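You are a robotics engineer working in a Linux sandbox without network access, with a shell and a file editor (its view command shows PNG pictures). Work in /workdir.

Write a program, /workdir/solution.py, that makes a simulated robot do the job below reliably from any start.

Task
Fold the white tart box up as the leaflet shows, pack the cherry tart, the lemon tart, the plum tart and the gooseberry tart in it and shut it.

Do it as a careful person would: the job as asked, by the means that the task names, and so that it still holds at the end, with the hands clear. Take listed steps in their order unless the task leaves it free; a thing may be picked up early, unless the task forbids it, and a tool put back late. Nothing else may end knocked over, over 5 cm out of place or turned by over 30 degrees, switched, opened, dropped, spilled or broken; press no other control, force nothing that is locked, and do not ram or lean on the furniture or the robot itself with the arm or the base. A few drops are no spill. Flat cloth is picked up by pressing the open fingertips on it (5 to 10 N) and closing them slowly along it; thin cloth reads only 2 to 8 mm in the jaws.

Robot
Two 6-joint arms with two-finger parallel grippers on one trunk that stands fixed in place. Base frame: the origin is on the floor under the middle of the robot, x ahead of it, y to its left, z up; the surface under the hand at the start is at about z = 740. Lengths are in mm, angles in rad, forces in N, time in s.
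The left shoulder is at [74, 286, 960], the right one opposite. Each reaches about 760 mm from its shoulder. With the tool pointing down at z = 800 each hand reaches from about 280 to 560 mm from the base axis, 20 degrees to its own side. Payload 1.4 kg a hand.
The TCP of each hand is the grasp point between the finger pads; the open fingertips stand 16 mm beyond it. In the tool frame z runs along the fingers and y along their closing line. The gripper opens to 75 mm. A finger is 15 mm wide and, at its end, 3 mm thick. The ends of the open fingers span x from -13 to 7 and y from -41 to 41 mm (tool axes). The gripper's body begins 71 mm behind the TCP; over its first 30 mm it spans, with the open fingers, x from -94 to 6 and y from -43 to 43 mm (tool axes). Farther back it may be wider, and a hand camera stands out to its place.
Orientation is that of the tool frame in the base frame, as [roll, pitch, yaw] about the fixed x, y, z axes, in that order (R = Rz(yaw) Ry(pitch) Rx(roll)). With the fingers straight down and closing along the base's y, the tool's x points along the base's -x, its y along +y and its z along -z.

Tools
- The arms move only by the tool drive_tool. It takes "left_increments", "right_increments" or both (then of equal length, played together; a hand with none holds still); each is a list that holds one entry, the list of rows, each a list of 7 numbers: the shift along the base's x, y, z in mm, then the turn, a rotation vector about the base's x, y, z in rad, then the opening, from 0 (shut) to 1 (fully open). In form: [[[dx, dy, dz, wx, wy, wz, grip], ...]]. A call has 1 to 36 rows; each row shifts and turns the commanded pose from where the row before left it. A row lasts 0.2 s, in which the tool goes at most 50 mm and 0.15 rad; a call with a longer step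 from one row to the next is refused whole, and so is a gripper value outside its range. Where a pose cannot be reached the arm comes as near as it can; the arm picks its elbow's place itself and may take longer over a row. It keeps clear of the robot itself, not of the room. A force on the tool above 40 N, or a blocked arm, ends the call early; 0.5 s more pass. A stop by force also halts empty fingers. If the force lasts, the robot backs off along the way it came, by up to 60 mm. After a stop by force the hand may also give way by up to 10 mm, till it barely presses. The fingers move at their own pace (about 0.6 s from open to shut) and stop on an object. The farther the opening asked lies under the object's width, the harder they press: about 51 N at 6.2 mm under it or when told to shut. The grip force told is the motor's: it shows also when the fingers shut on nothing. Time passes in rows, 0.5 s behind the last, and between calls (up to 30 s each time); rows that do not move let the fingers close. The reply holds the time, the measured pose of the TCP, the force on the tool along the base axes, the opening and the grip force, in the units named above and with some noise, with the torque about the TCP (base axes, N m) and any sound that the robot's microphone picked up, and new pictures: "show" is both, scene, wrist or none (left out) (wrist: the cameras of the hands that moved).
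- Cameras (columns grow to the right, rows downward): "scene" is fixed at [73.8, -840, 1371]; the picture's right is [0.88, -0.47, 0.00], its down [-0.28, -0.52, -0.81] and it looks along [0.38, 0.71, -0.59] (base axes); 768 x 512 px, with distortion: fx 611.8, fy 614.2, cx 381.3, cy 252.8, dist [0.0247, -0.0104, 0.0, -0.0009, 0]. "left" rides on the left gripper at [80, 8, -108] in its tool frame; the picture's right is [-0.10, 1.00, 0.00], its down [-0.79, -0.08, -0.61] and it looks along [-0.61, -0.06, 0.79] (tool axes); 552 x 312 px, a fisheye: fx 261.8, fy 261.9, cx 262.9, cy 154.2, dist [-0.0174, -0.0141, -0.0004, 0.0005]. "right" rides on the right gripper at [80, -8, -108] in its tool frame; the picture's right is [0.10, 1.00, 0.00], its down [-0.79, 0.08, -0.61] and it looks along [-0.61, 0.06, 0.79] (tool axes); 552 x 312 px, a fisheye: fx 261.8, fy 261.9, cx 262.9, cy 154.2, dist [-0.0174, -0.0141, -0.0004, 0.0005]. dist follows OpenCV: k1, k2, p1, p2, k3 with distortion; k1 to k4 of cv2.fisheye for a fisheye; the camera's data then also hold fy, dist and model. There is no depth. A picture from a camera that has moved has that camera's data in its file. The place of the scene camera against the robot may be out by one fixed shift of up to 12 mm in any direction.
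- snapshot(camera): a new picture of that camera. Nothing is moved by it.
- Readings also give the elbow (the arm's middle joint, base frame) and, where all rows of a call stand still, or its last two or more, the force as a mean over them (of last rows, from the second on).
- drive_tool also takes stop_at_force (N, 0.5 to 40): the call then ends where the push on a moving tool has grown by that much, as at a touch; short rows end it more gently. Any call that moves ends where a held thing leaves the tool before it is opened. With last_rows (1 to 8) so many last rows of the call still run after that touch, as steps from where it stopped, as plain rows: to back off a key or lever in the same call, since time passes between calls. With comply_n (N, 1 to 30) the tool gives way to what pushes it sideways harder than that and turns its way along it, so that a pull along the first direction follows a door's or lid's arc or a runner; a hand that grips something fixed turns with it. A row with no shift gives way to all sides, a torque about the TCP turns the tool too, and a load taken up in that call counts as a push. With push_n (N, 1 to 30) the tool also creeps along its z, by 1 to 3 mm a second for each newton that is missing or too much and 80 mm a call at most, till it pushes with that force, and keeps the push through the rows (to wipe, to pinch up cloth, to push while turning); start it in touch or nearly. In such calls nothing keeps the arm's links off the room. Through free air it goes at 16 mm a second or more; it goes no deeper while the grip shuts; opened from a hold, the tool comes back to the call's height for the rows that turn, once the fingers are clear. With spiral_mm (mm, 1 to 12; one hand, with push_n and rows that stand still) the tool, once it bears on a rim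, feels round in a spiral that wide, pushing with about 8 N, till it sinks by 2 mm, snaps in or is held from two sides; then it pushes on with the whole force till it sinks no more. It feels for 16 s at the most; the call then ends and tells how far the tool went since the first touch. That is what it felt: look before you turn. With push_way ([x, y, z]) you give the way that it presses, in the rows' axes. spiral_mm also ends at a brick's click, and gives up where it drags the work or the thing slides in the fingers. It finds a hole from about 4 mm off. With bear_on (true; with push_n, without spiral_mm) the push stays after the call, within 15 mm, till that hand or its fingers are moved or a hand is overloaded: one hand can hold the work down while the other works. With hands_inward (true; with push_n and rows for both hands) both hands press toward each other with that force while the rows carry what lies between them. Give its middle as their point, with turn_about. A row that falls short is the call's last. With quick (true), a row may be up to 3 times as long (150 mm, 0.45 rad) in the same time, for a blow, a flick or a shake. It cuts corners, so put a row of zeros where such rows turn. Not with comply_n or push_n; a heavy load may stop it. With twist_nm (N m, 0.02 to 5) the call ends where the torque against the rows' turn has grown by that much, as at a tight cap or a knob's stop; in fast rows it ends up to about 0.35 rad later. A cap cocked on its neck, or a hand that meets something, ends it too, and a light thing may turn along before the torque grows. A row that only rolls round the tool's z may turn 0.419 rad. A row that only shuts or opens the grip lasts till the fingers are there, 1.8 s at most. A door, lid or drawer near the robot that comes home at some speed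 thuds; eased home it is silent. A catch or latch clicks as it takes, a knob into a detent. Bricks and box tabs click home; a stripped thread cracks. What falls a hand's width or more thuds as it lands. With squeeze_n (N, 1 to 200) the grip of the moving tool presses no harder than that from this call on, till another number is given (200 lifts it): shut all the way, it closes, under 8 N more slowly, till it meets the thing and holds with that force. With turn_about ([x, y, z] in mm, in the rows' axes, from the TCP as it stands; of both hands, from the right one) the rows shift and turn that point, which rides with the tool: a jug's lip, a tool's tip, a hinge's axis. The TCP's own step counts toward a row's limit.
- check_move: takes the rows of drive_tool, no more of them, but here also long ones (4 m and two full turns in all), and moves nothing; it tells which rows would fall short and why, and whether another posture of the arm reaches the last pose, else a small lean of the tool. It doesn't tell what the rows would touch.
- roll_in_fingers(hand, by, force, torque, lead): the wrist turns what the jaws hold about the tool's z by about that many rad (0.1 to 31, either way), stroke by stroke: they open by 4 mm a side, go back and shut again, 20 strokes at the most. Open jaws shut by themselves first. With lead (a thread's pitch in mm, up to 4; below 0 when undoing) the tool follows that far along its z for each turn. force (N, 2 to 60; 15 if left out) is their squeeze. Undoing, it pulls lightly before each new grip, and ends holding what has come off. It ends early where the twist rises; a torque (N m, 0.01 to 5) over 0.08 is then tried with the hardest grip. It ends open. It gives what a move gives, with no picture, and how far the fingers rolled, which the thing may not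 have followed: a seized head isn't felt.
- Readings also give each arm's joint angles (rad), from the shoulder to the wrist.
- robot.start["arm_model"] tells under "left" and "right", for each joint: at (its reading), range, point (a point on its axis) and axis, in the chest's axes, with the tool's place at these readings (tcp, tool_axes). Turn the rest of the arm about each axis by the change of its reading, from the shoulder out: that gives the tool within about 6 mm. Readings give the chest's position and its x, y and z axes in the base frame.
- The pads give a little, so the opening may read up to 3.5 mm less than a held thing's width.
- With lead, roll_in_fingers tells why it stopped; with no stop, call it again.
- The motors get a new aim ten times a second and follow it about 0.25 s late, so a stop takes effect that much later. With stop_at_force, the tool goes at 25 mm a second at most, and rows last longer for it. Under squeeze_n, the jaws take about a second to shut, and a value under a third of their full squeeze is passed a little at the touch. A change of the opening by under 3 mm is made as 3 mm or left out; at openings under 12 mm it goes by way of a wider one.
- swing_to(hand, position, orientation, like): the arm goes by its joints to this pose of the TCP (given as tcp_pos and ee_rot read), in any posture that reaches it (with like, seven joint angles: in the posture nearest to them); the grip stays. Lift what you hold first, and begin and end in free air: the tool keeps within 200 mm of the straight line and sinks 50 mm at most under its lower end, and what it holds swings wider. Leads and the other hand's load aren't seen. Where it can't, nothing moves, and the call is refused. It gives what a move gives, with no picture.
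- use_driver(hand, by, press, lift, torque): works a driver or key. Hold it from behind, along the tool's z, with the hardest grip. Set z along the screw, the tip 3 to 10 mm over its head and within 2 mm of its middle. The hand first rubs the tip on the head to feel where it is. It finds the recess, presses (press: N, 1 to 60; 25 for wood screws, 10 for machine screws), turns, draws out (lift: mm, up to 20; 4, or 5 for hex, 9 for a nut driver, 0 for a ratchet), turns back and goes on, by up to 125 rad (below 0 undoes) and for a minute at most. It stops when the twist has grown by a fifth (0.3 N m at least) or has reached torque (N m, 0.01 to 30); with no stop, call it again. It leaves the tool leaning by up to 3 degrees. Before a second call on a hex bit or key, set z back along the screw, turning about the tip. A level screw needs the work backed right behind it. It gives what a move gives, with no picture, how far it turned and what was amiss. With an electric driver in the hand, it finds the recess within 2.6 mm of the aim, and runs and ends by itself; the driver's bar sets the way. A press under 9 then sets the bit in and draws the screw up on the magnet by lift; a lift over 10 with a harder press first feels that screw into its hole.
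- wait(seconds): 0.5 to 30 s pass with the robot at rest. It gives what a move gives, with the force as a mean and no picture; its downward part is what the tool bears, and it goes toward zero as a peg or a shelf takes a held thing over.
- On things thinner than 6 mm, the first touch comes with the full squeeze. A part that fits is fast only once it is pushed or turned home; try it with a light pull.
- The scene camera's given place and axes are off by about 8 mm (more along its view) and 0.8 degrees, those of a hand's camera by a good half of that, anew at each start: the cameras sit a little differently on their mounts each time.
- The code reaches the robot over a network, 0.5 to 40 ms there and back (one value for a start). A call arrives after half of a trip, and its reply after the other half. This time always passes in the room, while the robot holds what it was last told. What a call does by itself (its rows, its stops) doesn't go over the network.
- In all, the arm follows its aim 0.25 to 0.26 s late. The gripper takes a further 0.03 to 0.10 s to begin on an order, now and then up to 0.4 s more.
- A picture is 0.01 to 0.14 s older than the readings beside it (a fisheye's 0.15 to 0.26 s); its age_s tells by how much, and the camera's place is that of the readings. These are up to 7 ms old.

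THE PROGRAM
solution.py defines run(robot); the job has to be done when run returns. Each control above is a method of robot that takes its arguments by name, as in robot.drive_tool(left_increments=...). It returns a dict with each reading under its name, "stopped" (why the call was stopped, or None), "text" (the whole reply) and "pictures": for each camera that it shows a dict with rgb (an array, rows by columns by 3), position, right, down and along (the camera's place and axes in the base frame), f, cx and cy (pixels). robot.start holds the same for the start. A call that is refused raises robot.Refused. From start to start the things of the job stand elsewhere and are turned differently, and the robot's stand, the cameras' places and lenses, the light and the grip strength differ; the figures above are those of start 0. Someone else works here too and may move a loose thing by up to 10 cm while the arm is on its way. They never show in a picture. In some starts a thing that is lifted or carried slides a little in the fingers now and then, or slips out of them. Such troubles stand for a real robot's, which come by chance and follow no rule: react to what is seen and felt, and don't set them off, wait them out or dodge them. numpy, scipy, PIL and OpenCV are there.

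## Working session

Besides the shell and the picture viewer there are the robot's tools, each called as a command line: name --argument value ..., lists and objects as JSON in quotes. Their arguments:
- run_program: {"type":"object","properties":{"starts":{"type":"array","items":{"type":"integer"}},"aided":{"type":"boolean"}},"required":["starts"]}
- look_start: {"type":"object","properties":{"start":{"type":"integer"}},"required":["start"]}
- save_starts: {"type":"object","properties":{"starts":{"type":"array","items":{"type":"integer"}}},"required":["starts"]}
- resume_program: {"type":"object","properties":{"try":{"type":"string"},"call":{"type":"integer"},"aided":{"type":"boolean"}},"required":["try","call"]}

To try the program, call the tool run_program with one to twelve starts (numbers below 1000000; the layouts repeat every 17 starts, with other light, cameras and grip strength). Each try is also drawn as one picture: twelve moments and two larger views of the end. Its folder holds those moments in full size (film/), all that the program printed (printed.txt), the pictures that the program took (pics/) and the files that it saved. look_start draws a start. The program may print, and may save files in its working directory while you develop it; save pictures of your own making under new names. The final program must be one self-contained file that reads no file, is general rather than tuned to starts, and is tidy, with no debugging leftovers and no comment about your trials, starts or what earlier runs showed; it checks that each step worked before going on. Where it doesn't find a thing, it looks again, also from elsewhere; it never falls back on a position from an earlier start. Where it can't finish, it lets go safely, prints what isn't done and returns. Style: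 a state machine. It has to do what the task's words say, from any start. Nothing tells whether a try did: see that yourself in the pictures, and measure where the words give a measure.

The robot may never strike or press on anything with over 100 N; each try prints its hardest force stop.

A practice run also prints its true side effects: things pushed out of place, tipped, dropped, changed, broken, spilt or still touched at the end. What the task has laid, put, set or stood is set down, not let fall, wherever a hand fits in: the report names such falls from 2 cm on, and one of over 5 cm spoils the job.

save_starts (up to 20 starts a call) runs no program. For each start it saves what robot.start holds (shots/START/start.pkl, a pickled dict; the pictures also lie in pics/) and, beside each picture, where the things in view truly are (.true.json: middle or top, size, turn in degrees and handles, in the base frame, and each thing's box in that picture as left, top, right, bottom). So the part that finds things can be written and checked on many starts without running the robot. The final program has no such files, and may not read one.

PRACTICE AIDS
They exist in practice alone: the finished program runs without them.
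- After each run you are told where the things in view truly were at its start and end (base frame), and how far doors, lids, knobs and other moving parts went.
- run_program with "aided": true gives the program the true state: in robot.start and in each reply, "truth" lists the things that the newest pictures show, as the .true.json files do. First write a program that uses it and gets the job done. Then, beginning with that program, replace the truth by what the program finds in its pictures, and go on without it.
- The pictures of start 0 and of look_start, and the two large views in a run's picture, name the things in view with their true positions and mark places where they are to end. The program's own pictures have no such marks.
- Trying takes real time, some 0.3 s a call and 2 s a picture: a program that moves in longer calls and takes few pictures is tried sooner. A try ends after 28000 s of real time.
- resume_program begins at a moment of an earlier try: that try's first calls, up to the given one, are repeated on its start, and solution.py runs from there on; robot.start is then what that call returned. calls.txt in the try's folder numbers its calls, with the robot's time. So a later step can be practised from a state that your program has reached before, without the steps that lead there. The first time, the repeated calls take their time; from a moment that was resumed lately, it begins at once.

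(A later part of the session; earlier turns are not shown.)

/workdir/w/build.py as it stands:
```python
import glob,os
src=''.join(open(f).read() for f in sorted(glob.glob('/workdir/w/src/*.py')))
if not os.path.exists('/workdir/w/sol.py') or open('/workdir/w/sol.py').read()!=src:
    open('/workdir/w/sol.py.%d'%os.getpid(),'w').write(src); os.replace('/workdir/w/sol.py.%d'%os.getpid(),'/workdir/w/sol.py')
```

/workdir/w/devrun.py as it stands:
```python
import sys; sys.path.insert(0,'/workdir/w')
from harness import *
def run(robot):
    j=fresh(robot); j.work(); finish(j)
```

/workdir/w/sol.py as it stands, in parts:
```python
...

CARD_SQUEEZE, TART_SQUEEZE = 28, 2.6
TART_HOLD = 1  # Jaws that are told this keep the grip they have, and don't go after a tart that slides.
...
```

```bash
cd /workdir/w; cat src/f_steps.py | sed -n 330,630p; cat harness.py | head -120
```

```text
        """Ways to set a tart down in a slot that no other tart is in."""
        others = [foot for key, foot in self.table.feet().items() if key != name] + [arm.root]
        feet = [foot for foot in map(self.box.at, SLOTS) if cdist([foot], others).min() > 2 * TART_RADIUS + 1]
        return [plan for foot in feet for plan in boxed_grasps(self.box, foot, name, arm, pitch)]

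    def tart_moves(self, name, places):
        """Pairs of a grasp and a way to set the tart down, with the hand as upright as its reach allows.

        A very slanted hand only brings a tart to a better place, and counts for less the oftener that was done.
        """
        foot = self.table.tarts[name]
        across = lambda arm: (self.box.origin - foot)[1] * arm.side
        arms = sorted((arm for arm in self.arms.values() if across(arm) < 120), key=across)
        for arm, pitch in itertools.product(arms, (5, 18, -12, 30, 40, 50, 58, -28)):
            takes = self.ranked(boxed_grasps(self.box, foot, name, arm, pitch) if self.in_carton(foot)
                                else grasps(foot, name, arm, pitch, OPEN))
            upright = -20 < pitch < 45
            puts = self.ranked((places if upright else self.asides)(name, arm, pitch)) if takes else []
            most = 40 if upright else max(1, 11 - 5 * self.shifts[name])
            yield [(min(takes[0][0], room, most), (takes[0][1], put)) for room, put in puts[:1]]

    def move_tart(self, name, places):
        take, put = self.accept(self.tart_moves(name, places), 14)
        if self.pick_up(take):
            self.set_down(put)

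    def pick_up(self, take):
        """Lifts a tart, unless it turns out to stand elsewhere or higher than it was thought to.

        Fingertips that touch the table would stick and then shut with a jerk, so such a grasp is given up.
        """
        name, hand, arm, tarts = take.tart, take.hand, self.arms[take.hand], self.table.tarts
        self.park(other(hand))
        self.go({hand: take.hover})
        if self.spot_tart(hand, name) > 25:
            return None
        take = type(take)(tarts[name], *take.variant)
        self.settle({hand: take.near})
        if take.variant[3] < 35 and self.spot_tart(hand, name) > 12:
            return None
        take = type(take)(tarts[name], *take.variant)
        self.follow({hand: [take.near]})
        self.settle({hand: take.down})
        if arm.borne < TOUCH:
            self.clasp(arm)
        if arm.borne >= TOUCH:
            tarts[name] = take.foot + np.clip(2.5 - arm.shortfall(take.down)[0][2], 2.5, 7) * Z
            self.follow({hand: [arm.here()._replace(opening=take.down.opening)] * 4 + [take.near]})
            return None
        arm.holding, self.grasp_pitch = name, take.variant[3]
        del tarts[name]
        self.check_grip(arm)
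        self.follow({hand: [blend(take.down, take.near, 0.7)]}, step=12, squeeze_n=TART_HOLD)
        return take

    def clasp(self, arm):
        """Shuts the jaws gently, till they rest on a tart."""
        for rows in (12, 4, 4, 4, 4):
            before = arm.opening
            self.follow({arm.name: [arm.here()._replace(opening=0)] * rows}, squeeze_n=TART_SQUEEZE)
            if before - arm.opening < 0.5:
                break

    def let_down(self, hand, way):
        """Eases the held tart onto what is under it, and opens the jaws."""
        arm = self.arms[hand]
        self.check_grip(arm)
        self.settle({hand: way._replace(at=way.at + 6 * Z)})
        self.follow({hand: [way] * 3}, step=3)
        if np.linalg.norm(arm.shortfall(way)[0]) > 12:
            raise Upset
        arm.holding = None
        self.follow({hand: [way] * 4})

    def check_grip(self, arm):
        """Upsets the step if the jaws, asked several times, feel no tart between them."""
        for _ in range(5):
            if 36 < arm.opening < 56 and arm.grip > 0.7:
                return
            self.follow({arm.name: [arm.here()] * 5})
        self.dropped[arm.holding], arm.holding = arm.tcp * (1, 1, 0) + TABLE * Z, None
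        self.follow({arm.name: [arm.here()._replace(opening=OPEN)] * 4})
        raise Upset

    def set_down(self, put):
        box, name, hand, arm = self.box, put.tart, put.hand, self.arms[put.hand]
        boxed, spot = self.in_carton(put.foot), (put.foot - box.origin) @ box.R
        self.park(other(hand))
        self.check_grip(arm)
        goals = [put.near, put.hover] if boxed else [put.near]
        self.carry(hand, goals)
        self.check_grip(arm)
        self.go({hand: goals[-1]})
        view = self.look(hand) if boxed else self.view(hand)
        put = Grasp(box.at(spot) if boxed else put.foot, *put.variant, self.grip_point(hand, view))
        self.follow({hand: [put.hover if boxed else put.near]})
        self.settle({hand: put.near})
        self.let_down(hand, put.down)
        self.follow({hand: [put.near, put.hover]}, step=15)
        self.table.tarts[name] = put.foot
        if boxed:
            self.view_inside()
        else:
            self.shifts[name] += 1
            self.spot_tart(hand, name)

    def grip_point(self, hand, view):
        """Where the middle of the held tart's top is in the tool's frame."""
        arm = self.arms[hand]
        tcp, R = arm.forward(arm.true_joints())[:2]
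        foot, score = self.table.match(hand, view, arm.holding, tcp + R @ GRIP - TART_HEIGHT * Z, 24)
        slid = (foot + TART_HEIGHT * Z - tcp) @ R - GRIP
        return GRIP + unit(slid) * max(0, np.linalg.norm(slid) - 4) * (score > 0.5)

    def flip_places(self, name, arm, pitch):
        """Ways to set a tart down where the hand has room to lean both ways."""
        spots = self.table.free_spots(50)[::19]
        spots = spots[np.argsort(np.linalg.norm(spots - vec(370, 440 * arm.side, TABLE), axis=1))[:8]]
        return [plan for spot in spots for plan in grasps(spot, name, arm, pitch, OPEN, (0,))]

    def turn_over(self, name):
        """Sets a tart that lies face down on its base again, after taking it to where there is room for that."""
        free = self.table.free_spots(38)
        options = self.ranked(plan for plan in flips(self.table.tarts[name], name)
                              if cdist([plan.landing], free).min() < 2 * CELL)
        if not options or options[0][0] < 10 - 5 * self.topped_up[name]:
            self.topped_up[name] += 1
            return self.move_tart(name, self.flip_places)
        plan = self.pick_up(options[0][1])
        if plan:
            self.follow({plan.hand: plan.tip}, twist=0.08)
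            self.let_down(plan.hand, plan.on_edge)
            self.follow({plan.hand: [plan.on_edge] * 5 + [plan.leave]}, step=15)

    def pack(self):
        """Sees to one more tart: first one that stands askew in the carton, then the farthest, last one face down."""
        tarts, upturned = self.table.tarts, self.table.upturned
        reach = lambda foot: min(np.linalg.norm(foot - arm.root) for arm in self.arms.values())
        name = max(tarts, key=lambda name: (name not in upturned, self.in_carton(tarts[name]), reach(tarts[name])),
                   default=None)
        if name in upturned:
            self.turn_over(name)
        elif name:
            self.move_tart(name, self.slots)
        return len(self.table.packed) == len(FILLINGS)

    def lid_down(self):
        return self.box['back'] + self.box['lid'] > 160

    def shut(self):
        """Sees from behind how the lid stands; tucks it in if it is open, and else presses it home."""
        box = self.box
        box.guesses = [{}] + [TUCKED] * self.tucked + OPEN_LIDS
        self.park('left')
        self.go({'right': self.lookout('right', *box.at(20, -250, 0)[:2], -10, 0)})
        self.look('right')
        self.park('right')
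        return self.press_lid() if self.lid_down() else self.tuck_lid()

    def tuck_lid(self):
        box = self.box
        stop, push = self.choose_pair(lambda hand: stops(box, hand), lid_pushes(box, True))
        tuck = self.choose(tucks(box))
        self.go({stop.hand: stop.hover})
        self.look(stop.hand)
        stop, push, tuck = Stop(box, *stop.variant), LidPush(box, True, *push.variant), Tuck(box, *tuck.variant)
        self.follow({stop.hand: [stop.hover, stop.near]})
        self.settle({stop.hand: stop.press})
        self.go({push.hand: push.hover})
        going = (self.follow({push.hand: [push.near] + push.work[:4]}, step=12)
                 and self.push_along(push.hand, push.work[4:] + [push.home], 7))
        self.release(stop, 20)
        if going:
            self.swing({tuck.hand: tuck.hover._replace(at=tuck.hover.at + 50 * box.R @ Y)})
            self.follow({tuck.hand: [tuck.hover]})
            self.settle({tuck.hand: tuck.near})
            backing = lambda way: push.home._replace(force=box.R @ Y * max(0, -way.force @ box.R @ Y - 1))
            all(self.follow({tuck.hand: [way], push.hand: [backing(way)]}, step=6) for way in tuck.work)
        self.release(push, 15)
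        if going:
            self.release(tuck)
        self.follow({h: [self.above(h, arm.here(), 230)] for h, arm in self.arms.items()})
        box.loosen(shift=6, yaw=2, folds=1)
        self.tucked, self.lid_presses = True, 0

    def press_lid(self):
        """Presses the lid till it is seen to lie level; a tart that shows means that it is not down after all."""
        box = self.box
        self.go({'left': self.above('left', Way(box.at(-65, 65, 0), box.R @ ori(0, 0), OPEN), 150)})
        box.guesses = [{'back': (88, 1.5), 'lid': (lid, 3), 'flap': (180 - lid, 3)} for lid in (84, 89, 94)]
        view = self.look('left')
        if any(self.table.match('left', view, name, box.at(0, 0, CARD), 75)[1] > 0.4 for name in FILLINGS):
            self.tucked = False
            box.expect('lid', 15, 20)
            return False
        if self.lid_presses and box['back'] + box['lid'] > 179 - 2 * self.lid_presses and box.fit > SURE_FIT:
            return True
        plan = self.choose(lid_presses(box))
        self.follow({plan.hand: [plan.hover, plan.near]})
        self.push_along(plan.hand, plan.work, 12)
        self.robot.wait(seconds=25)
        self.release(plan)
        box.loosen(shift=2, yaw=1)
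        self.lid_presses += 1


# ---------------------------------------------------------------- the state machine

# The main line of states: what each is to do, the step with its arguments, and how often it may be tried.
STATES = [('find the things', Folder.find_things, (), 2),
          ('raise a side', Folder.crease, (SIDES, 50), 30),
          *[('raise the ' + name, Folder.raise_side, (name,), 30) for name in SIDES],
          *[('fold in the ' + name, Folder.fold_ear, (name,), 6) for name in EARS],
          ('crease the inner wall', Folder.crease, (['rim'], 58), 30),
          ('raise the front wall', Folder.raise_front, (), 6),
          ('lock the front wall', Folder.lock_front, (), 6),
          *[('fold the ' + name, Folder.crease, ([name], 86), 30) for name in WINGS],
          ('fold the flap', Folder.crease, (['flap'], 45), 30),
          ('crease the back wall', Folder.crease_back, (), 6),
          ('raise the lid', Folder.raise_lid, (), 5),
          ('pack the tarts', Folder.pack, (), 36),
          ('shut the lid', Folder.shut, (), 14)]
DETOURS = {'find the carton again': 30, 'put the tart down': 8, 'find the tarts': 9, 'bring the carton within reach': 20}


class Job(Folder):
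    """Goes through STATES in their order, by way of a detour whenever the carton or a tart is out of place."""

    def __init__(self, robot):
        super().__init__(robot)
        self.stage = 0
        self.tries = Counter()

    def next_state(self):
        carrying = [arm for arm in self.arms.values() if arm.holding]
        if self.stage and not self.carton_seen:
            return 'find the carton again', Job.survey, (140, 28)
        if carrying:
            return 'put the tart down', Job.put_down, (carrying[0],)
        if self.stage and len(self.table.feet()) < len(FILLINGS):
            return 'find the tarts', Job.seek_tarts, ()
        if self.stage and self.misplaced():
            return 'bring the carton within reach', Job.move_carton, ()
        return STATES[self.stage][:3]

    def seek_tarts(self):
        """Looks in the carton and then on the table. A tart that has fallen into the carton is to be set down anew."""
        table, known = self.table, set(self.table.feet())
        if self.box['back'] > 34:
            self.view_inside()
        for name in set(table.packed) - known:
            table.tarts[name] = self.box.at(table.packed.pop(name))
        if len(table.feet()) < len(FILLINGS):
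            self.find_tarts()

    def put_down(self, arm, anywhere=False):
        """Sets down a tart that is still in the hand: in the carton if that can be done, or else on the table."""
        pitch = self.grasp_pitch
        self.table.tarts[arm.holding] = arm.tcp * (1, 1, 0) + TABLE * Z
        anywhere |= self.box['back'] < 34 or arm.holding in self.table.upturned or self.tries['put the tart down'] > 3
        groups = [self.slots, self.asides][anywhere:]
        put = self.choose(places(arm.holding, arm, pitch) for places in groups)
        del self.table.tarts[arm.holding]
        self.set_down(put)

    def advance(self):
        name, step, arguments = self.next_state()
        self.tries[name] += 1
        if self.tries[name] > DETOURS.get(name, STATES[self.stage][3]):
            raise Trouble('could not ' + name)
        try:
            if step(self, *arguments) and name not in DETOURS:
                self.stage, self.cramped = self.stage + 1, False
        except Upset:
            self.withdraw()
        if self.carton_seen and step is not Job.survey:
            self.false_alarms = 0

    def work(self):
        try:
            while self.stage < len(STATES):
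                self.advance()
            print('The box is folded, packed and shut.')
        except (Trouble, self.robot.Refused) as trouble:
            print('Stopped: %s. Not done: %s.' % (trouble, ', '.join(state[0] for state in STATES[self.stage:])))
        self.withdraw()
        for hand, arm in self.arms.items():
            with contextlib.suppress(Upset):
                if arm.holding:
                    self.put_down(arm, anywhere=True)
            self.park(hand)


def run(robot):
    Job(robot).work()
import sys,os,pickle,time,copy,glob,traceback
sys.path.insert(0,'/workdir/w'); exec(open('/workdir/w/build.py').read())
import sol
from sol import *
np.set_printoptions(suppress=True,precision=1,linewidth=220)
SH={'right side':'near side','left side':'far side','right front ear':'near front ear','left front ear':'far front ear','right back ear':'near back ear','left back ear':'far back ear','front wall':'front','wall top':'rim','inner wall':'inner','back wall':'back','lid':'lid','right lid wing':'near wing','left lid wing':'far wing','lid flap':'flap'}
AB={n:''.join(w[0] for w in n.split()).upper() if ' ' in n else n[:2] for n in PANELS}
LOG=[None]
def log(*a,**k):
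    if LOG[0]: print(*a,**k,file=LOG[0],flush=True)
    else: print(*a,**k)
class Tap:
    mute=()
    def __init__(s,robot,n=0):
        s.robot=robot; s.start=robot.start; s.Refused=robot.Refused; s.n=n; s.T={}; s.fresh=set(); s.fake=type(robot).__name__=='Fake'; s.t=0
        s.f=open('tap.pkl','wb'); s.note('start',{},robot.start)
        if not s.fake: LOG[0]=open('log.txt','w')
    def note(s,name,k,r):
        if r.get('truth'): s.fresh=set()
        for t in r.get('truth') or []:
            n=t['name'].replace('white tart box','').strip() or 'box'; n=SH.get(n,n); s.T[n]=t; s.fresh.add(n)
        pickle.dump((s.n,name,k,{a:b for a,b in r.items() if a!='pictures'}),s.f); s.f.flush(); s.r=r; s.t=r.get('t',s.t)
        ex=[l for l in r.get('text','').split('\n') if l and not l.startswith(('t:','left_','right_','chest','head pan','left joints','right joints','pictures','stops so far','stopped in'))]
        if name=='drive_tool' and (ex or r.get('stopped')): log('    #%d >>'%s.n,r.get('stopped') or '',' | '.join(ex)[:200])
    def __getattr__(s,name):
        f=getattr(s.robot,name)
        def call(**k):
            s.n+=1; r=f(**k); s.note(name,k,r); return r
        return call
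    def true(s,box=None,tol=0):
        b=s.T.get('box'); o=''
        if b:
            y=(b['yaw'])%360-180; c=np.array(b['centre'][:2])-turn(Z,y)[:2,1]*1.8
            o='(%.0f %.0f y%d%s)'%(*c,y,' tilt%d'%b['tilt'] if b['tilt'] else '')
        if box is not None: o+=' d(%+.0f %+.0f %+.1f)'%(*(box.origin[:2]-c),box.yaw-y) if b else ' est(%.0f %.0f %.1f)'%(*box.origin[:2],box.yaw)
        last=s.__dict__.setdefault('shown',{})
        for n in list(PANELS)[1:]:
            t=s.T[n]['now'] if n in s.fresh else None; e=box[n] if box is not None else t or 0
            if abs(e-last.get(n,(0,0))[0])>3 or t is not None and (abs(t-last.get(n,(0,0))[1])>3 or abs(t-e)>5) or tol<0 and abs(e)>2:
                o+=' %s=%s'%(AB[n],'?' if t is None else '%.0f'%t)+('/%.0f'%e if box is not None else '')+('!' if t is not None and abs(t-e)>7 else ''); last[n]=e,e if t is None else t
        return o
    def peek(s,box=None,tag=''):
        s.snapshot(camera='scene'); log('    #%d %s'%(s.n,tag),s.true(box))
def save(job,tap):
    if tap.fake: return
    job.robot=None; pickle.dump(job,open('ck_%d.pkl'%tap.n,'wb')); job.robot=tap
def ck(run,n): return pickle.load(open(glob.glob('/workdir/runs/%s*/ck_%d.pkl'%(run,n))[0],'rb'))
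def load(run,n,robot):
    job=ck(run,n); job.robot=Tap(robot,n); job.box.tap=None; job.__dict__.setdefault('dropped',{}); job.__dict__.setdefault('shifts',Counter()); job.table.__dict__.setdefault('upturned',set()); job.table.__dict__.setdefault('slant',0); job.__dict__.setdefault('false_alarms',0); job.box.__dict__.setdefault('glimpses',{})
    if job.robot.fake: robot.adopt(job)
    TAP[0]=job.robot; return job
def fresh(robot):
    TAP[0]=Tap(robot); return Job(TAP[0])
TAP=[None]
def calls(run):
    f=open(glob.glob('/workdir/runs/%s*/tap.pkl'%run)[0] if not os.path.exists('/workdir/runs/%s/tap.pkl'%run) else '/workdir/runs/%s/tap.pkl'%run,'rb')
    while True:
        try: yield pickle.load(f)
        except EOFError: return
def wrap(cls,name):
    def deco(f):
        old=getattr(cls,name); setattr(cls,name,lambda s,*a,**k:f(old,s,*a,**k))
    return deco
@wrap(Rig,'view')
def _(old,j,hand):
    v=old(j,hand); t=j.robot
    if not t.fake: pickle.dump((t.n,hand,j.box,t.r['pictures'][hand],dict(t.T),set(t.fresh)),open('look_%d.pkl'%t.n,'wb'))
    return v
SHARES=[]
@wrap(Tracker,'trial')
def _(old,b,*a):
    r=old(b,*a); SHARES.append(r[:2]); return r
@wrap(Tracker,'see_carton')
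def _(old,b,hand,view,*a):
    SHARES.clear(); r=old(b,hand,view,*a)
    if TAP[0]: log('    #%d %s %s%s'%(TAP[0].n,hand[0],'q' if r else 'FAIL','/'.join('%.2f'%x[0] for x in (SHARES if len(SHARES)<8 else [max(SHARES,key=lambda x:x[1]),SHARES[0],SHARES[1]]))),TAP[0].true(b))
    return r
@wrap(Worker,'accept')
def _(old,j,options,enough):
    seen=[]
    def spy():
        for g in options: g=list(g); seen.extend(g); yield g
    try: r=old(j,spy(),enough)
    except Upset: log('    NO PLAN'); raise
    fmt=lambda p:'%s%s'%(getattr(p,'name',''),tuple(round(x) if isinstance(x,float) else x for x in p.variant))
    log('    room %.0f'%max(x[0] for x in seen),*[fmt(p).replace("'","").replace(', ',',') for p in (r if isinstance(r,tuple) else [r])]); return r
def tarts(j):
    T=j.robot.T; o=''
    for n,f in j.table.feet().items():
        t=T.get(n+' tart'); o+=' %s%s'%(n[0].upper() if n in j.table.packed else n[0]+'~'*(n in j.table.upturned),'(%.0f %.0f)'%tuple(f[:2]))
        if t and n+' tart' in j.robot.fresh:
            o+='d(%+.0f %+.0f)'%tuple(f[:2]-t['centre'][:2])+(' tilt%d'%t['tilt'] if t['tilt'] else '')
            if j.in_carton(f) and 'box' in T: o+='in(%.0f %.0f z%.0f)'%tuple((vec(*t['centre'])-T['box']['centre'])@turn(Z,T['box']['yaw']-180)+(0,1.8,0))
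    return o
for nm in ('find_tarts','spot_tart','count_packed'):
    @wrap(Worker,nm)
    def _(old,j,*a,nm=nm,**k):
        try: return old(j,*a,**k)
        finally: log('    #%d %s'%(j.robot.n,nm),tarts(j))
@wrap(Folder,'grip_point')
def _(old,j,hand,view):
    r=old(j,hand,view); log('    grip',r,'w%.1f'%j.arms[hand].opening); return r
@wrap(Worker,'carry')
def _(old,j,hand,goal):
    f=j.follow; seen=[]
    j.follow=lambda p,**k:(seen.append(p),f(p,**k))[1]
    try: r=old(j,hand,goal)
    finally: del j.follow
    log('    carry',*(['(%.0f %.0f %.0f)'%tuple((w.at-j.box.origin)@j.box.R) for w in seen[0][hand][1:-1]] if seen else ['NO ROUTE'])); return r
STOP=[99]
@wrap(Job,'advance')
def _(old,j):
    if j.stage>=STOP[0]: raise Trouble('dev stop')
    save(j,j.robot); log('#%d t%.0f %s'%(j.robot.n,j.robot.t,j.next_state()[0]))
    if j.stage==1 and not j.tries['raise a side']: log('    goal',j.goal,'edge',j.table.edge,'%.2f'%j.table.slant,'in way',j.in_the_way(j.goal))
    old(j)
@wrap(Worker,'withdraw')
def _(old,j):
    e=sys.exc_info()
    if e[0]: log('    UPSET in',' < '.join(f.name for f in traceback.extract_tb(e[2])[::-1][:4]))
```

```bash
cd /workdir/w; sed -n 120,200p harness.py; cat x56.py; cat x63.py; cat lg.py
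```

```text
    if e[0]: log('    UPSET in',' < '.join(f.name for f in traceback.extract_tb(e[2])[::-1][:4]))
    old(j)
def finish(j):
    t=j.robot; save(j,t)
    if not t.fake:
        j.park('right'); j.go({'left':j.lookout('left',*j.box.at(0,70,0)[:2],-30,5)}); t.snapshot(camera='left'); log('END #%d t%.0f'%(t.n,t.t),t.true(j.box,-1)); j.park('left')
def start_no(): return int(os.getcwd().split('start')[-1])
def angles(t,cams=('left',),tag=''):
    for c in cams: t.snapshot(camera=c)
    log('    #%d %s'%(t.n,tag),' '.join('%s=%.0f'%(AB[n],t.T[n]['now']) for n in ('front','rim','inner','near side','far side','near front ear','far front ear') if n in t.fresh))
from harness import *
for pre in sys.argv[1:]:
  for d in sorted(glob.glob('/workdir/runs/%s*'%pre)):
    if not os.path.exists(d+'/tap.pkl'): continue
    run=os.path.basename(d); cur=None; sq={}
    for n,name,k,r in calls(run):
        if name not in('drive_tool','swing_to'): continue
        hs=[h for h in HANDS if h+'_increments' in k] or [k.get('hand')]
        T={t['name'][:3]:t for t in r.get('truth') or [] if t['name'].endswith(' tart')}
        for h in hs:
            ask=75*k[h+'_increments'][0][-1][6] if h+'_increments' in k else None
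            if cur is None and k.get('squeeze_n') in (3,2.6) and ask is not None and ask<46 and T:
                tn=min(T,key=lambda t:np.linalg.norm(vec(*T[t]['centre'])-r[h+'_tcp_pos'])); cur=[h,tn,n,[]]
            if cur and cur[0]==h:
                if ask is not None and ask>50:
                    L=cur[3]; o=''; last=None
                    for e in L:
                        if last is None or abs(e[1]-last[1])>0.7 or e[2]>3.6 or (e[3] is not None and last[3] is not None and abs(e[3]-last[3])>3.5):
                            o+=' [%d w%.1f g%.1f dz%s t%s]'%(e[0]-cur[2],e[1],e[2],'?' if e[3] is None else '%.0f'%e[3],e[4]); last=e
                    print(run.replace('_start','s'),cur[2],cur[0][0],cur[1],o); cur=None
                else:
                    t=T.get(cur[1]); cur[3].append((n,r[h+'_opening'],r[h+'_grip_force'],t and t['centre'][2]-r[h+'_tcp_pos'][2],t and t.get('tilt')))
from harness import *
for pre in sys.argv[1:]:
  for d in sorted(glob.glob('/workdir/runs/%s*'%pre)):
    if not os.path.exists(d+'/tap.pkl'): continue
    run=os.path.basename(d); cur=None
    for n,name,k,r in calls(run):
        if name not in('drive_tool','swing_to'): continue
        hs=[h for h in HANDS if h+'_increments' in k] or [k.get('hand')]
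        T={t['name'][:3]:t for t in r.get('truth') or [] if t['name'].endswith(' tart')}
        for h in hs:
            ask=75*k[h+'_increments'][0][-1][6] if h+'_increments' in k else None
            if cur is None and k.get('squeeze_n') in (3,2.6) and ask is not None and ask<46 and T:
                tn=min(T,key=lambda t:np.linalg.norm(vec(*T[t]['centre'])-r[h+'_tcp_pos'])); cur=[h,tn,n,[]]
            if cur and cur[0]==h:
                if ask is not None and ask>50:
                    L=cur[3]; o=''; last=None; c=0
                    for e in L:
                        if last is None or abs(e[1]-last[1])>0.7 or e[2]>6.3 or e[5]:
                            o+=' [%d w%.1f g%.1f dz%s t%s%s]'%(e[0]-cur[2],e[1],e[2],'?' if e[3] is None else '%.0f'%e[3],e[4],' STOP'*e[5]); last=e; c+=1+e[5]+(e[2]>6.3)
                    if c>1: print(run.replace('_start','s'),cur[2],cur[0][0],cur[1],o[:230])
                    cur=None
                else:
                    t=T.get(cur[1]); cur[3].append((n,r[h+'_opening'],r[h+'_grip_force'],t and t['centre'][2]-r[h+'_tcp_pos'][2],t and t.get('tilt'),bool(r.get('stopped'))))
import sys,glob,re,itertools
AB={'find the things':'find','raise a side':'S1','raise the far side':'FS','raise the near side':'NS','crease the inner wall':'in','raise the front wall':'fr','lock the front wall':'lock','fold the far wing':'FW','fold the near wing':'NW','fold the flap':'fl','crease the back wall':'ba','raise the lid':'lid','pack the tarts':'pack','shut the lid':'shut','press the lid home':'press','bring the carton within reach':'MOVE','find the carton again':'REFIND','put the tart down':'PUT','find the tarts':'TARTS'}
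verbose='-v' in sys.argv
for a in [a for a in sys.argv[1:] if a[0]!='-']:
  for d in sorted(glob.glob('/workdir/runs/%s*'%a.replace('s','_start')) if 's' not in a else glob.glob('/workdir/runs/'+a.replace('s','_start')),key=lambda d:int(d.split('start')[1])):
    L=open(d+'/log.txt').read().split('\n'); st=[]; odd=[]; cur=''; q=[]
    for l in L:
        m=re.match(r'#(\d+) t(\d+) (.*)',l)
        if m: cur=AB.get(m[3],'ear'); st.append((cur,m[1])); continue
        m=re.search(r' q([\d./]+)',l)
        if m: q.append(max(map(float,m[1].split('/'))))
        if re.search(r'FAIL|UPSET|NO PLAN|\d!|>>|tilt',l) and 'click' not in l and not l.startswith('END'):
            l=re.sub(r'; the commanded pose is now the measured one|stopped in |\(hand on something outside\)','',l.strip()); l=re.sub(r'\(-?\d+ -?\d+ y-?\d+\) ','',l); odd.append('   [%s] %s'%(cur,l[:130]))
    g=[(k,list(v)) for k,v in itertools.groupby(st,key=lambda x:x[0])]
    print(d.split('/')[-1],' '.join('%s%s'%(k,'*%d'%len(v) if len(v)>1 else '') for k,v in g)[:420],'minq',min(q or [0]))
    lim=40 if verbose else 6
    print('\n'.join(odd[:lim]+(['   ... %d more'%(len(odd)-lim)] if len(odd)>lim else []))) if odd else 0
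    cp=[l for l in L if 'count_packed' in l][-1:]
    if cp: print('   ',re.findall(r'([A-Za-z])\([^)]*\)d\([^)]*\)in(\([^)]*\))',cp[0]))
    try: print('   ',open(d+'/printed.txt').read().strip()[-300:].split('Not done')[0][-200:])
    except: pass
```

```bash
cd /workdir/w; cp -r src src_old13; sed -i 's/k.get(.squeeze_n.) in (3,2.6)/1.5<k.get("squeeze_n",0)<3.1/' x56.py x63.py; sed -i 's/CARD_SQUEEZE, TART_SQUEEZE = 28, 2.6/CARD_SQUEEZE, TART_SQUEEZE = 28, 2.2/' src/e_job.py; python build.py; grep -n "TART_SQUEEZE" sol.py; cp devrun.py ../solution.py
```

```text
1510:CARD_SQUEEZE, TART_SQUEEZE = 28, 2.2
2159:            self.follow({arm.name: [arm.here()._replace(opening=0)] * rows}, squeeze_n=TART_SQUEEZE)
```

run_program --starts '[250,251,252,253,254,255,256,257,265,266,282,283]' --aided true

```text
start 250: the program ran to its end; ended at 2084 s after 955 calls; force stops 0; side effects: none; picture: runs/129_start250/film.png
truly, at the start (base frame, mm): white tart box middle [521.0, 157.0, 741.0], turned -160.0 degrees; cherry tart middle [339.0, 308.0, 750.0], turned -178.0 degrees; white tart box inside top [521.0, 156.0, 743.0], turned -160.0 degrees; lemon tart middle [546.0, 456.0, 750.0], turned 28.0 degrees; plum tart middle [461.0, -209.0, 750.0], turned -110.0 degrees; gooseberry tart middle [603.0, -246.0, 750.0], turned -129.0 degrees; white tart box right front ear middle [381.0, 225.0, 741.0], turned to -0.0 degrees (shut 90.0, open 0.0); white tart box inner wall middle [462.0, 316.0, 741.0], turned to -0.0 degrees (shut 90.0, open 0.0); white tart box wall top middle [472.0, 290.0, 741.0], turned to -0.0 degrees (shut 90.0, open 0.0); white tart box front wall middle [482.0, 263.0, 741.0], turned to -0.0 degrees (shut 90.0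, open 0.0); white tart box right side middle [420.0, 120.0, 741.0], turned to -0.0 degrees (shut 90.0, open 0.0); white tart box left front ear middle [582.0, 300.0, 741.0], turned to -0.0 degrees (shut 90.0, open 0.0); white tart box right back ear middle [459.0, 15.0, 741.0], turned to 0.0 degrees (shut 90.0, open 0.0); white tart box left side middle [621.0, 195.0, 741.0], turned to -0.0 degrees (shut 90.0, open 0.0); white tart box back wall middle [560.0, 52.0, 741.0], turned to -0.0 degrees (shut 90.0, open 0.0)
truly, at the end (base frame, mm): white tart box middle [378.0, 10.0, 741.0], turned -175.0 degrees; white tart box wall top middle [370.0, 93.0, 793.0], turned to 88.4 degrees (shut 90.0, open 0.0); white tart box front wall middle [370.0, 97.0, 767.0], turned to 89.4 degrees (shut 90.0, open 0.0); white tart box inner wall middle [371.0, 89.0, 768.0], turned to 90.8 degrees (shut 90.0, open 0.0); white tart box lid flap middle [371.0, 85.0, 772.0], turned to 87.3 degrees (shut 90.0, open 0.0); white tart box right back ear middle [333.0, -78.0, 767.0], turned to 89.5 degrees (shut 90.0, open 0.0); white tart box back wall middle [386.0, -77.0, 767.0], turned to 87.5 degrees (shut 90.0, open 0.0); white tart box lid middle [379.0, 3.0, 793.0], turned to 92.4 degrees (shut 90.0, open 0.0); white tart box right side middle [297.0, 3.0, 767.0], turned to 89.3 degrees (shut 90.0, open 0.0); white tart box right lid wing middle [301.0, -1.0, 773.0], turned to 87.8 degrees (shut 90.0, open 0.0)
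truly, parts that move: white tart box right front ear turns from 90 (shut) to 0 (open) degrees: -0 at the start, -0.1 to 151.6 on the way, 89.6 at the end; white tart box inner wall turns from 90 (shut) to 0 (open) degrees: -0 at the start, -0 to 133.2 on the way, 90.8 at the end; white tart box wall top turns from 90 (shut) to 0 (open) degrees: -0 at the start, -0.6 to 90.2 on the way, 88.4 at the end; white tart box front wall turns from 90 (shut) to 0 (open) degrees: -0 at the start, -0.5 to 90.6 on the way, 89.4 at the end; white tart box right side turns from 90 (shut) to 0 (open) degrees: -0 at the start, -0 to 134.1 on the way, 89.3 at the end; white tart box left front ear turns from 90 (shut) to 0 (open) degrees: -0 at the start, -4.1 to 151.3 on the way, 89.6 at the end; white tart box right back ear turns from 90 (shut) to 0 (open) degrees: 0 at the start, -0.6 to 151.1 on the way, 89.5 at the end; white tart box left side turns from 90 (shut) to 0 (open) degrees: -0 at the start, -0 to 136.6 on the way, 89.3 at the end
The box is folded, packed and shut.

start 251: the program ran to its end; ended at 1817 s after 845 calls; force stops 1, the hardest at 40 N; side effects: none; picture: runs/129_start251/film.png
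truly, at the start (base frame, mm): white tart box middle [366.0, 30.0, 741.0], turned -178.0 degrees; cherry tart middle [486.0, 382.0, 750.0], turned -74.0 degrees; white tart box inside top [366.0, 28.0, 743.0], turned -178.0 degrees; lemon tart middle [306.0, 267.0, 750.0], turned 4.0 degrees; plum tart middle [325.0, -472.0, 750.0], turned -168.0 degrees; gooseberry tart middle [413.0, -368.0, 750.0], turned 69.0 degrees; white tart box right back ear middle [263.0, -86.0, 741.0], turned to 0.0 degrees (shut 90.0, open 0.0); white tart box front wall middle [362.0, 142.0, 741.0], turned to -0.0 degrees (shut 90.0, open 0.0); white tart box right front ear middle [255.0, 138.0, 741.0], turned to -0.0 degrees (shut 90.0, open 0.0); white tart box back wall middle [370.0, -83.0, 741.0], turned to -0.0 degrees (shut 90.0, open 0.0); white tart box wall top middle [361.0, 171.0, 741.0], turned to -0.0 degrees (shut 90.0, open 0.0); white tart box right lid wing middle [277.0, -196.0, 741.0], turned to 0.0 degrees (shut 90.0, open 0.0); white tart box lid middle [373.0, -189.0, 741.0], turned to 0.0 degrees (shut 90.0, open 0.0); white tart box inner wall middle [360.0, 199.0, 741.0], turned to -0.0 degrees (shut 90.0, open 0.0); white tart box right side middle [259.0, 26.0, 741.0], turned to -0.0 degrees (shut 90.0, open 0.0); white tart box left front ear middle [469.0, 146.0, 741.0], turned to -0.0 degrees (shut 90.0, open 0.0)
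truly, at the end (base frame, mm): white tart box middle [397.0, 17.0, 741.0], turned -176.0 degrees; white tart box wall top middle [392.0, 100.0, 793.0], turned to 86.8 degrees (shut 90.0, open 0.0); white tart box front wall middle [391.0, 103.0, 767.0], turned to 89.4 degrees (shut 90.0, open 0.0); white tart box inner wall middle [392.0, 96.0, 768.0], turned to 92.4 degrees (shut 90.0, open 0.0); white tart box lid flap middle [392.0, 92.0, 771.0], turned to 86.9 degrees (shut 90.0, open 0.0); white tart box right back ear middle [349.0, -70.0, 767.0], turned to 89.4 degrees (shut 90.0, open 0.0); white tart box back wall middle [403.0, -71.0, 767.0], turned to 87.5 degrees (shut 90.0, open 0.0); white tart box right side middle [315.0, 11.0, 767.0], turned to 89.3 degrees (shut 90.0, open 0.0); white tart box right lid wing middle [320.0, 8.0, 772.0], turned to 87.9 degrees (shut 90.0, open 0.0)
truly, parts that move: white tart box right back ear turns from 90 (shut) to 0 (open) degrees: 0 at the start, -0.6 to 151.4 on the way, 89.4 at the end; white tart box front wall turns from 90 (shut) to 0 (open) degrees: -0 at the start, -0.7 to 90.6 on the way, 89.4 at the end; white tart box right front ear turns from 90 (shut) to 0 (open) degrees: -0 at the start, -0.6 to 151.7 on the way, 89.6 at the end; white tart box back wall turns from 90 (shut) to 0 (open) degrees: -0 at the start, -1 to 90.5 on the way, 87.5 at the end; white tart box wall top turns from 90 (shut) to 0 (open) degrees: -0 at the start, -1 to 88.6 on the way, 86.8 at the end; white tart box right lid wing turns from 90 (shut) to 0 (open) degrees: 0 at the start, 0 to 152.3 on the way, 87.9 at the end; white tart box lid turns from 90 (shut) to 0 (open) degrees: 0 at the start, -8.3 to 92.7 on the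 way, 92.7 at the end; white tart box inner wall turns from 90 (shut) to 0 (open) degrees: -0 at the start, -0 to 133.6 on the way, 92.4 at the end
The box is folded, packed and shut.

start 252: the program ran to its end; ended at 1952 s after 967 calls; force stops 0; side effects: none; picture: runs/129_start252/film.png
truly, at the start (base frame, mm): white tart box middle [415.0, 48.0, 741.0], turned 170.0 degrees; cherry tart middle [440.0, 441.0, 750.0], turned 147.0 degrees; white tart box inside top [414.0, 47.0, 743.0], turned 170.0 degrees; lemon tart middle [543.0, 373.0, 750.0], turned -117.0 degrees; plum tart middle [332.0, -360.0, 750.0], turned -134.0 degrees; gooseberry tart middle [640.0, -308.0, 750.0], turned 64.0 degrees; white tart box right front ear middle [330.0, 178.0, 741.0], turned to -0.0 degrees (shut 90.0, open 0.0); white tart box right side middle [309.0, 68.0, 741.0], turned to -0.0 degrees (shut 90.0, open 0.0); white tart box front wall middle [435.0, 159.0, 741.0], turned to -0.0 degrees (shut 90.0, open 0.0); white tart box wall top middle [440.0, 187.0, 741.0], turned to -0.0 degrees (shut 90.0, open 0.0); white tart box inner wall middle [445.0, 215.0, 741.0], turned to -0.0 degrees (shut 90.0, open 0.0); white tart box right back ear middle [289.0, -42.0, 741.0], turned to 0.0 degrees (shut 90.0, open 0.0); white tart box lid flap middle [356.0, -268.0, 741.0], turned to 0.0 degrees (shut 90.0, open 0.0); white tart box back wall middle [394.0, -62.0, 741.0], turned to -0.0 degrees (shut 90.0, open 0.0); white tart box left front ear middle [540.0, 140.0, 741.0], turned to -0.0 degrees (shut 90.0, open 0.0); white tart box left side middle [520.0, 29.0, 741.0], turned to -0.0 degrees (shut 90.0, open 0.0)
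truly, at the end (base frame, mm): white tart box middle [397.0, 9.0, 741.0], turned -178.0 degrees; white tart box wall top middle [395.0, 93.0, 793.0], turned to 89.5 degrees (shut 90.0, open 0.0); white tart box front wall middle [395.0, 96.0, 767.0], turned to 89.4 degrees (shut 90.0, open 0.0); white tart box inner wall middle [395.0, 89.0, 767.0], turned to 89.7 degrees (shut 90.0, open 0.0); white tart box lid flap middle [395.0, 84.0, 771.0], turned to 87.0 degrees (shut 90.0, open 0.0); white tart box back wall middle [400.0, -78.0, 767.0], turned to 87.5 degrees (shut 90.0, open 0.0); white tart box right side middle [315.0, 7.0, 767.0], turned to 89.3 degrees (shut 90.0, open 0.0); white tart box right lid wing middle [320.0, 3.0, 772.0], turned to 89.0 degrees (shut 90.0, open 0.0)
truly, parts that move: white tart box right front ear turns from 90 (shut) to 0 (open) degrees: -0 at the start, -0.1 to 152.1 on the way, 89.6 at the end; white tart box right side turns from 90 (shut) to 0 (open) degrees: -0 at the start, -0 to 134.2 on the way, 89.3 at the end; white tart box front wall turns from 90 (shut) to 0 (open) degrees: -0 at the start, -0.3 to 90.5 on the way, 89.4 at the end; white tart box wall top turns from 90 (shut) to 0 (open) degrees: -0 at the start, -0.1 to 110.4 on the way, 89.5 at the end; white tart box inner wall turns from 90 (shut) to 0 (open) degrees: -0 at the start, -0 to 111.3 on the way, 89.7 at the end; white tart box right back ear turns from 90 (shut) to 0 (open) degrees: 0 at the start, -0.1 to 151.7 on the way, 89.4 at the end; white tart box lid flap turns from 90 (shut) to 0 (open) degrees: 0 at the start, 0 to 109.6 on the way, 87 at the end; white tart box back wall turns from 90 (shut) to 0 (open) degrees: -0 at the start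, -0.4 to 90.5 on the way, 87.5 at the end
The box is folded, packed and shut.

start 253: the program ran to its end; ended at 1830 s after 846 calls; force stops 0; side effects: none; picture: runs/129_start253/film.png
truly, at the start (base frame, mm): white tart box middle [340.0, 121.0, 741.0], turned 165.0 degrees; cherry tart middle [421.0, 389.0, 750.0], turned 89.0 degrees; white tart box inside top [339.0, 119.0, 743.0], turned 165.0 degrees; lemon tart middle [333.0, 401.0, 750.0], turned 114.0 degrees; plum tart middle [515.0, -316.0, 750.0], turned -91.0 degrees; gooseberry tart middle [324.0, -411.0, 750.0], turned -37.0 degrees; white tart box right front ear middle [265.0, 256.0, 741.0], turned to -0.0 degrees (shut 90.0, open 0.0); white tart box front wall middle [368.0, 229.0, 741.0], turned to -0.0 degrees (shut 90.0, open 0.0); white tart box wall top middle [375.0, 257.0, 741.0], turned to -0.0 degrees (shut 90.0, open 0.0); white tart box inner wall middle [382.0, 285.0, 741.0], turned to -0.0 degrees (shut 90.0, open 0.0); white tart box right side middle [236.0, 148.0, 741.0], turned to -0.0 degrees (shut 90.0, open 0.0); white tart box left front ear middle [472.0, 203.0, 741.0], turned to -0.0 degrees (shut 90.0, open 0.0); white tart box left side middle [444.0, 94.0, 741.0], turned to -0.0 degrees (shut 90.0, open 0.0); white tart box right back ear middle [208.0, 39.0, 741.0], turned to 0.0 degrees (shut 90.0, open 0.0); white tart box back wall middle [312.0, 12.0, 741.0], turned to -0.0 degrees (shut 90.0, open 0.0); white tart box lid flap middle [259.0, -191.0, 741.0], turned to 0.0 degrees (shut 90.0, open 0.0)
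truly, at the end (base frame, mm): white tart box middle [377.0, 9.0, 741.0], turned -179.0 degrees; white tart box wall top middle [376.0, 93.0, 793.0], turned to 78.5 degrees (shut 90.0, open 0.0); white tart box front wall middle [376.0, 96.0, 767.0], turned to 89.6 degrees (shut 90.0, open 0.0); white tart box back wall middle [378.0, -78.0, 767.0], turned to 87.6 degrees (shut 90.0, open 0.0); white tart box inner wall middle [376.0, 89.0, 769.0], turned to 100.6 degrees (shut 90.0, open 0.0); white tart box lid flap middle [376.0, 85.0, 770.0], turned to 86.7 degrees (shut 90.0, open 0.0); white tart box lid middle [377.0, 2.0, 792.0], turned to 93.1 degrees (shut 90.0, open 0.0); white tart box right lid wing middle [299.0, 4.0, 772.0], turned to 87.9 degrees (shut 90.0, open 0.0); white tart box right side middle [295.0, 8.0, 767.0], turned to 89.4 degrees (shut 90.0, open 0.0)
truly, parts that move: white tart box right front ear turns from 90 (shut) to 0 (open) degrees: -0 at the start, -4.8 to 151.9 on the way, 89.6 at the end; white tart box front wall turns from 90 (shut) to 0 (open) degrees: -0 at the start, -0.1 to 90.6 on the way, 89.6 at the end; white tart box wall top turns from 90 (shut) to 0 (open) degrees: -0 at the start, -0.9 to 80.3 on the way, 78.5 at the end; white tart box inner wall turns from 90 (shut) to 0 (open) degrees: -0 at the start, -0 to 139 on the way, 100.6 at the end; white tart box right side turns from 90 (shut) to 0 (open) degrees: -0 at the start, -0 to 136.9 on the way, 89.4 at the end; white tart box left front ear turns from 90 (shut) to 0 (open) degrees: -0 at the start, -5.5 to 151.5 on the way, 89.6 at the end; white tart box left side turns from 90 (shut) to 0 (open) degrees: -0 at the start, -0 to 137.2 on the way, 89.4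 at the end; white tart box right back ear turns from 90 (shut) to 0 (open) degrees: 0 at the start, -4.8 to 151.4 on the way, 89.8 at the end
The box is folded, packed and shut.

start 254: the program ran to its end; ended at 2041 s after 923 calls; force stops 0; side effects: none; picture: runs/129_start254/film.png
truly, at the start (base frame, mm): white tart box middle [396.0, 222.0, 741.0], turned 165.0 degrees; cherry tart middle [536.0, 492.0, 750.0], turned 75.0 degrees; white tart box inside top [395.0, 221.0, 743.0], turned 165.0 degrees; lemon tart middle [289.0, 438.0, 750.0], turned 157.0 degrees; plum tart middle [393.0, -265.0, 750.0], turned 60.0 degrees; gooseberry tart middle [598.0, -164.0, 750.0], turned -82.0 degrees; white tart box right front ear middle [322.0, 359.0, 741.0], turned to -0.0 degrees (shut 90.0, open 0.0); white tart box lid flap middle [311.0, -88.0, 741.0], turned to 0.0 degrees (shut 90.0, open 0.0); white tart box inner wall middle [440.0, 386.0, 741.0], turned to -0.0 degrees (shut 90.0, open 0.0); white tart box wall top middle [433.0, 358.0, 741.0], turned to -0.0 degrees (shut 90.0, open 0.0); white tart box front wall middle [425.0, 331.0, 741.0], turned to -0.0 degrees (shut 90.0, open 0.0); white tart box right side middle [292.0, 251.0, 741.0], turned to -0.0 degrees (shut 90.0, open 0.0); white tart box left lid wing middle [430.0, -18.0, 741.0], turned to 0.0 degrees (shut 90.0, open 0.0); white tart box lid middle [338.0, 11.0, 741.0], turned to 0.0 degrees (shut 90.0, open 0.0)
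truly, at the end (base frame, mm): white tart box middle [386.0, 17.0, 741.0], turned -173.0 degrees; white tart box wall top middle [376.0, 100.0, 793.0], turned to 86.3 degrees (shut 90.0, open 0.0); white tart box front wall middle [375.0, 103.0, 767.0], turned to 89.4 degrees (shut 90.0, open 0.0); white tart box right back ear middle [344.0, -72.0, 767.0], turned to 89.5 degrees (shut 90.0, open 0.0); white tart box inner wall middle [376.0, 96.0, 768.0], turned to 92.9 degrees (shut 90.0, open 0.0); white tart box lid flap middle [377.0, 92.0, 773.0], turned to 87.7 degrees (shut 90.0, open 0.0); white tart box back wall middle [397.0, -70.0, 767.0], turned to 87.5 degrees (shut 90.0, open 0.0); white tart box right lid wing middle [310.0, 4.0, 773.0], turned to 89.9 degrees (shut 90.0, open 0.0); white tart box right side middle [305.0, 7.0, 767.0], turned to 89.2 degrees (shut 90.0, open 0.0); white tart box lid middle [387.0, 10.0, 793.0], turned to 91.9 degrees (shut 90.0, open 0.0)
truly, parts that move: white tart box right front ear turns from 90 (shut) to 0 (open) degrees: -0 at the start, -1.1 to 152.1 on the way, 89.6 at the end; white tart box lid flap turns from 90 (shut) to 0 (open) degrees: 0 at the start, 0 to 111.1 on the way, 87.7 at the end; white tart box inner wall turns from 90 (shut) to 0 (open) degrees: -0 at the start, -0 to 139.4 on the way, 92.9 at the end; white tart box wall top turns from 90 (shut) to 0 (open) degrees: -0 at the start, -0.1 to 88.1 on the way, 86.3 at the end; white tart box front wall turns from 90 (shut) to 0 (open) degrees: -0 at the start, -0.6 to 91.2 on the way, 89.4 at the end; white tart box right side turns from 90 (shut) to 0 (open) degrees: -0 at the start, -0 to 134.8 on the way, 89.2 at the end; white tart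 box left lid wing turns from 90 (shut) to 0 (open) degrees: 0 at the start, 0 to 147.6 on the way, 87.8 at the end; white tart box lid turns from 90 (shut) to 0 (open) degrees: 0 at the start, -3.2 to 91.9 on the way, 91.9 at the end
The box is folded, packed and shut.

start 255: the program ran to its end; ended at 1921 s after 880 calls; force stops 0; side effects: none; picture: runs/129_start255/film.png
truly, at the start (base frame, mm): white tart box middle [400.0, -35.0, 741.0], turned 166.0 degrees; cherry tart middle [277.0, 249.0, 750.0], turned 91.0 degrees; white tart box inside top [400.0, -37.0, 743.0], turned 166.0 degrees; lemon tart middle [389.0, 315.0, 750.0], turned 48.0 degrees; plum tart middle [322.0, -435.0, 750.0], turned 148.0 degrees; gooseberry tart middle [442.0, -520.0, 750.0], turned 14.0 degrees; white tart box right side middle [296.0, -10.0, 741.0], turned to -0.0 degrees (shut 90.0, open 0.0); white tart box lid middle [349.0, -248.0, 741.0], turned to 0.0 degrees (shut 90.0, open 0.0); white tart box back wall middle [374.0, -144.0, 741.0], turned to -0.0 degrees (shut 90.0, open 0.0); white tart box right front ear middle [322.0, 99.0, 741.0], turned to -0.0 degrees (shut 90.0, open 0.0); white tart box right lid wing middle [254.0, -229.0, 741.0], turned to 0.0 degrees (shut 90.0, open 0.0); white tart box right back ear middle [270.0, -119.0, 741.0], turned to 0.0 degrees (shut 90.0, open 0.0); white tart box left lid wing middle [442.0, -274.0, 741.0], turned to 0.0 degrees (shut 90.0, open 0.0); white tart box left back ear middle [478.0, -169.0, 741.0], turned to 0.0 degrees (shut 90.0, open 0.0); white tart box front wall middle [426.0, 74.0, 741.0], turned to -0.0 degrees (shut 90.0, open 0.0); white tart box lid flap middle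 [325.0, -348.0, 741.0], turned to 0.0 degrees (shut 90.0, open 0.0)
truly, at the end (base frame, mm): white tart box middle [384.0, 5.0, 741.0], turned 175.0 degrees; white tart box wall top middle [392.0, 88.0, 793.0], turned to 86.5 degrees (shut 90.0, open 0.0); white tart box front wall middle [392.0, 92.0, 767.0], turned to 89.4 degrees (shut 90.0, open 0.0); white tart box inner wall middle [391.0, 84.0, 768.0], turned to 92.7 degrees (shut 90.0, open 0.0); white tart box lid flap middle [391.0, 80.0, 770.0], turned to 86.9 degrees (shut 90.0, open 0.0); white tart box right back ear middle [323.0, -73.0, 767.0], turned to 89.5 degrees (shut 90.0, open 0.0); white tart box back wall middle [375.0, -82.0, 767.0], turned to 87.6 degrees (shut 90.0, open 0.0); white tart box right side middle [302.0, 13.0, 767.0], turned to 89.3 degrees (shut 90.0, open 0.0); white tart box right lid wing middle [307.0, 9.0, 772.0], turned to 90.7 degrees (shut 90.0, open 0.0); white tart box lid middle [383.0, -2.0, 792.0], turned to 92.8 degrees (shut 90.0, open 0.0)
truly, parts that move: white tart box right side turns from 90 (shut) to 0 (open) degrees: -0 at the start, -0 to 134.9 on the way, 89.3 at the end; white tart box lid turns from 90 (shut) to 0 (open) degrees: 0 at the start, -3.3 to 92.8 on the way, 92.8 at the end; white tart box back wall turns from 90 (shut) to 0 (open) degrees: -0 at the start, -0.4 to 90.5 on the way, 87.6 at the end; white tart box right front ear turns from 90 (shut) to 0 (open) degrees: -0 at the start, -1.2 to 151.9 on the way, 89.6 at the end; white tart box right lid wing turns from 90 (shut) to 0 (open) degrees: 0 at the start, 0 to 160.8 on the way, 90.7 at the end; white tart box right back ear turns from 90 (shut) to 0 (open) degrees: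 0 at the start, -1.2 to 151.7 on the way, 89.5 at the end; white tart box left lid wing turns from 90 (shut) to 0 (open) degrees: 0 at the start, 0 to 161.3 on the way, 95.8 at the end; white tart box left back ear turns from 90 (shut) to 0 (open) degrees: 0 at the start, -2.2 to 151.6 on the way, 89.5 at the end
The box is folded, packed and shut.

start 256: the program ran to its end; ended at 1859 s after 853 calls; force stops 0; side effects: none; picture: runs/129_start256/film.png
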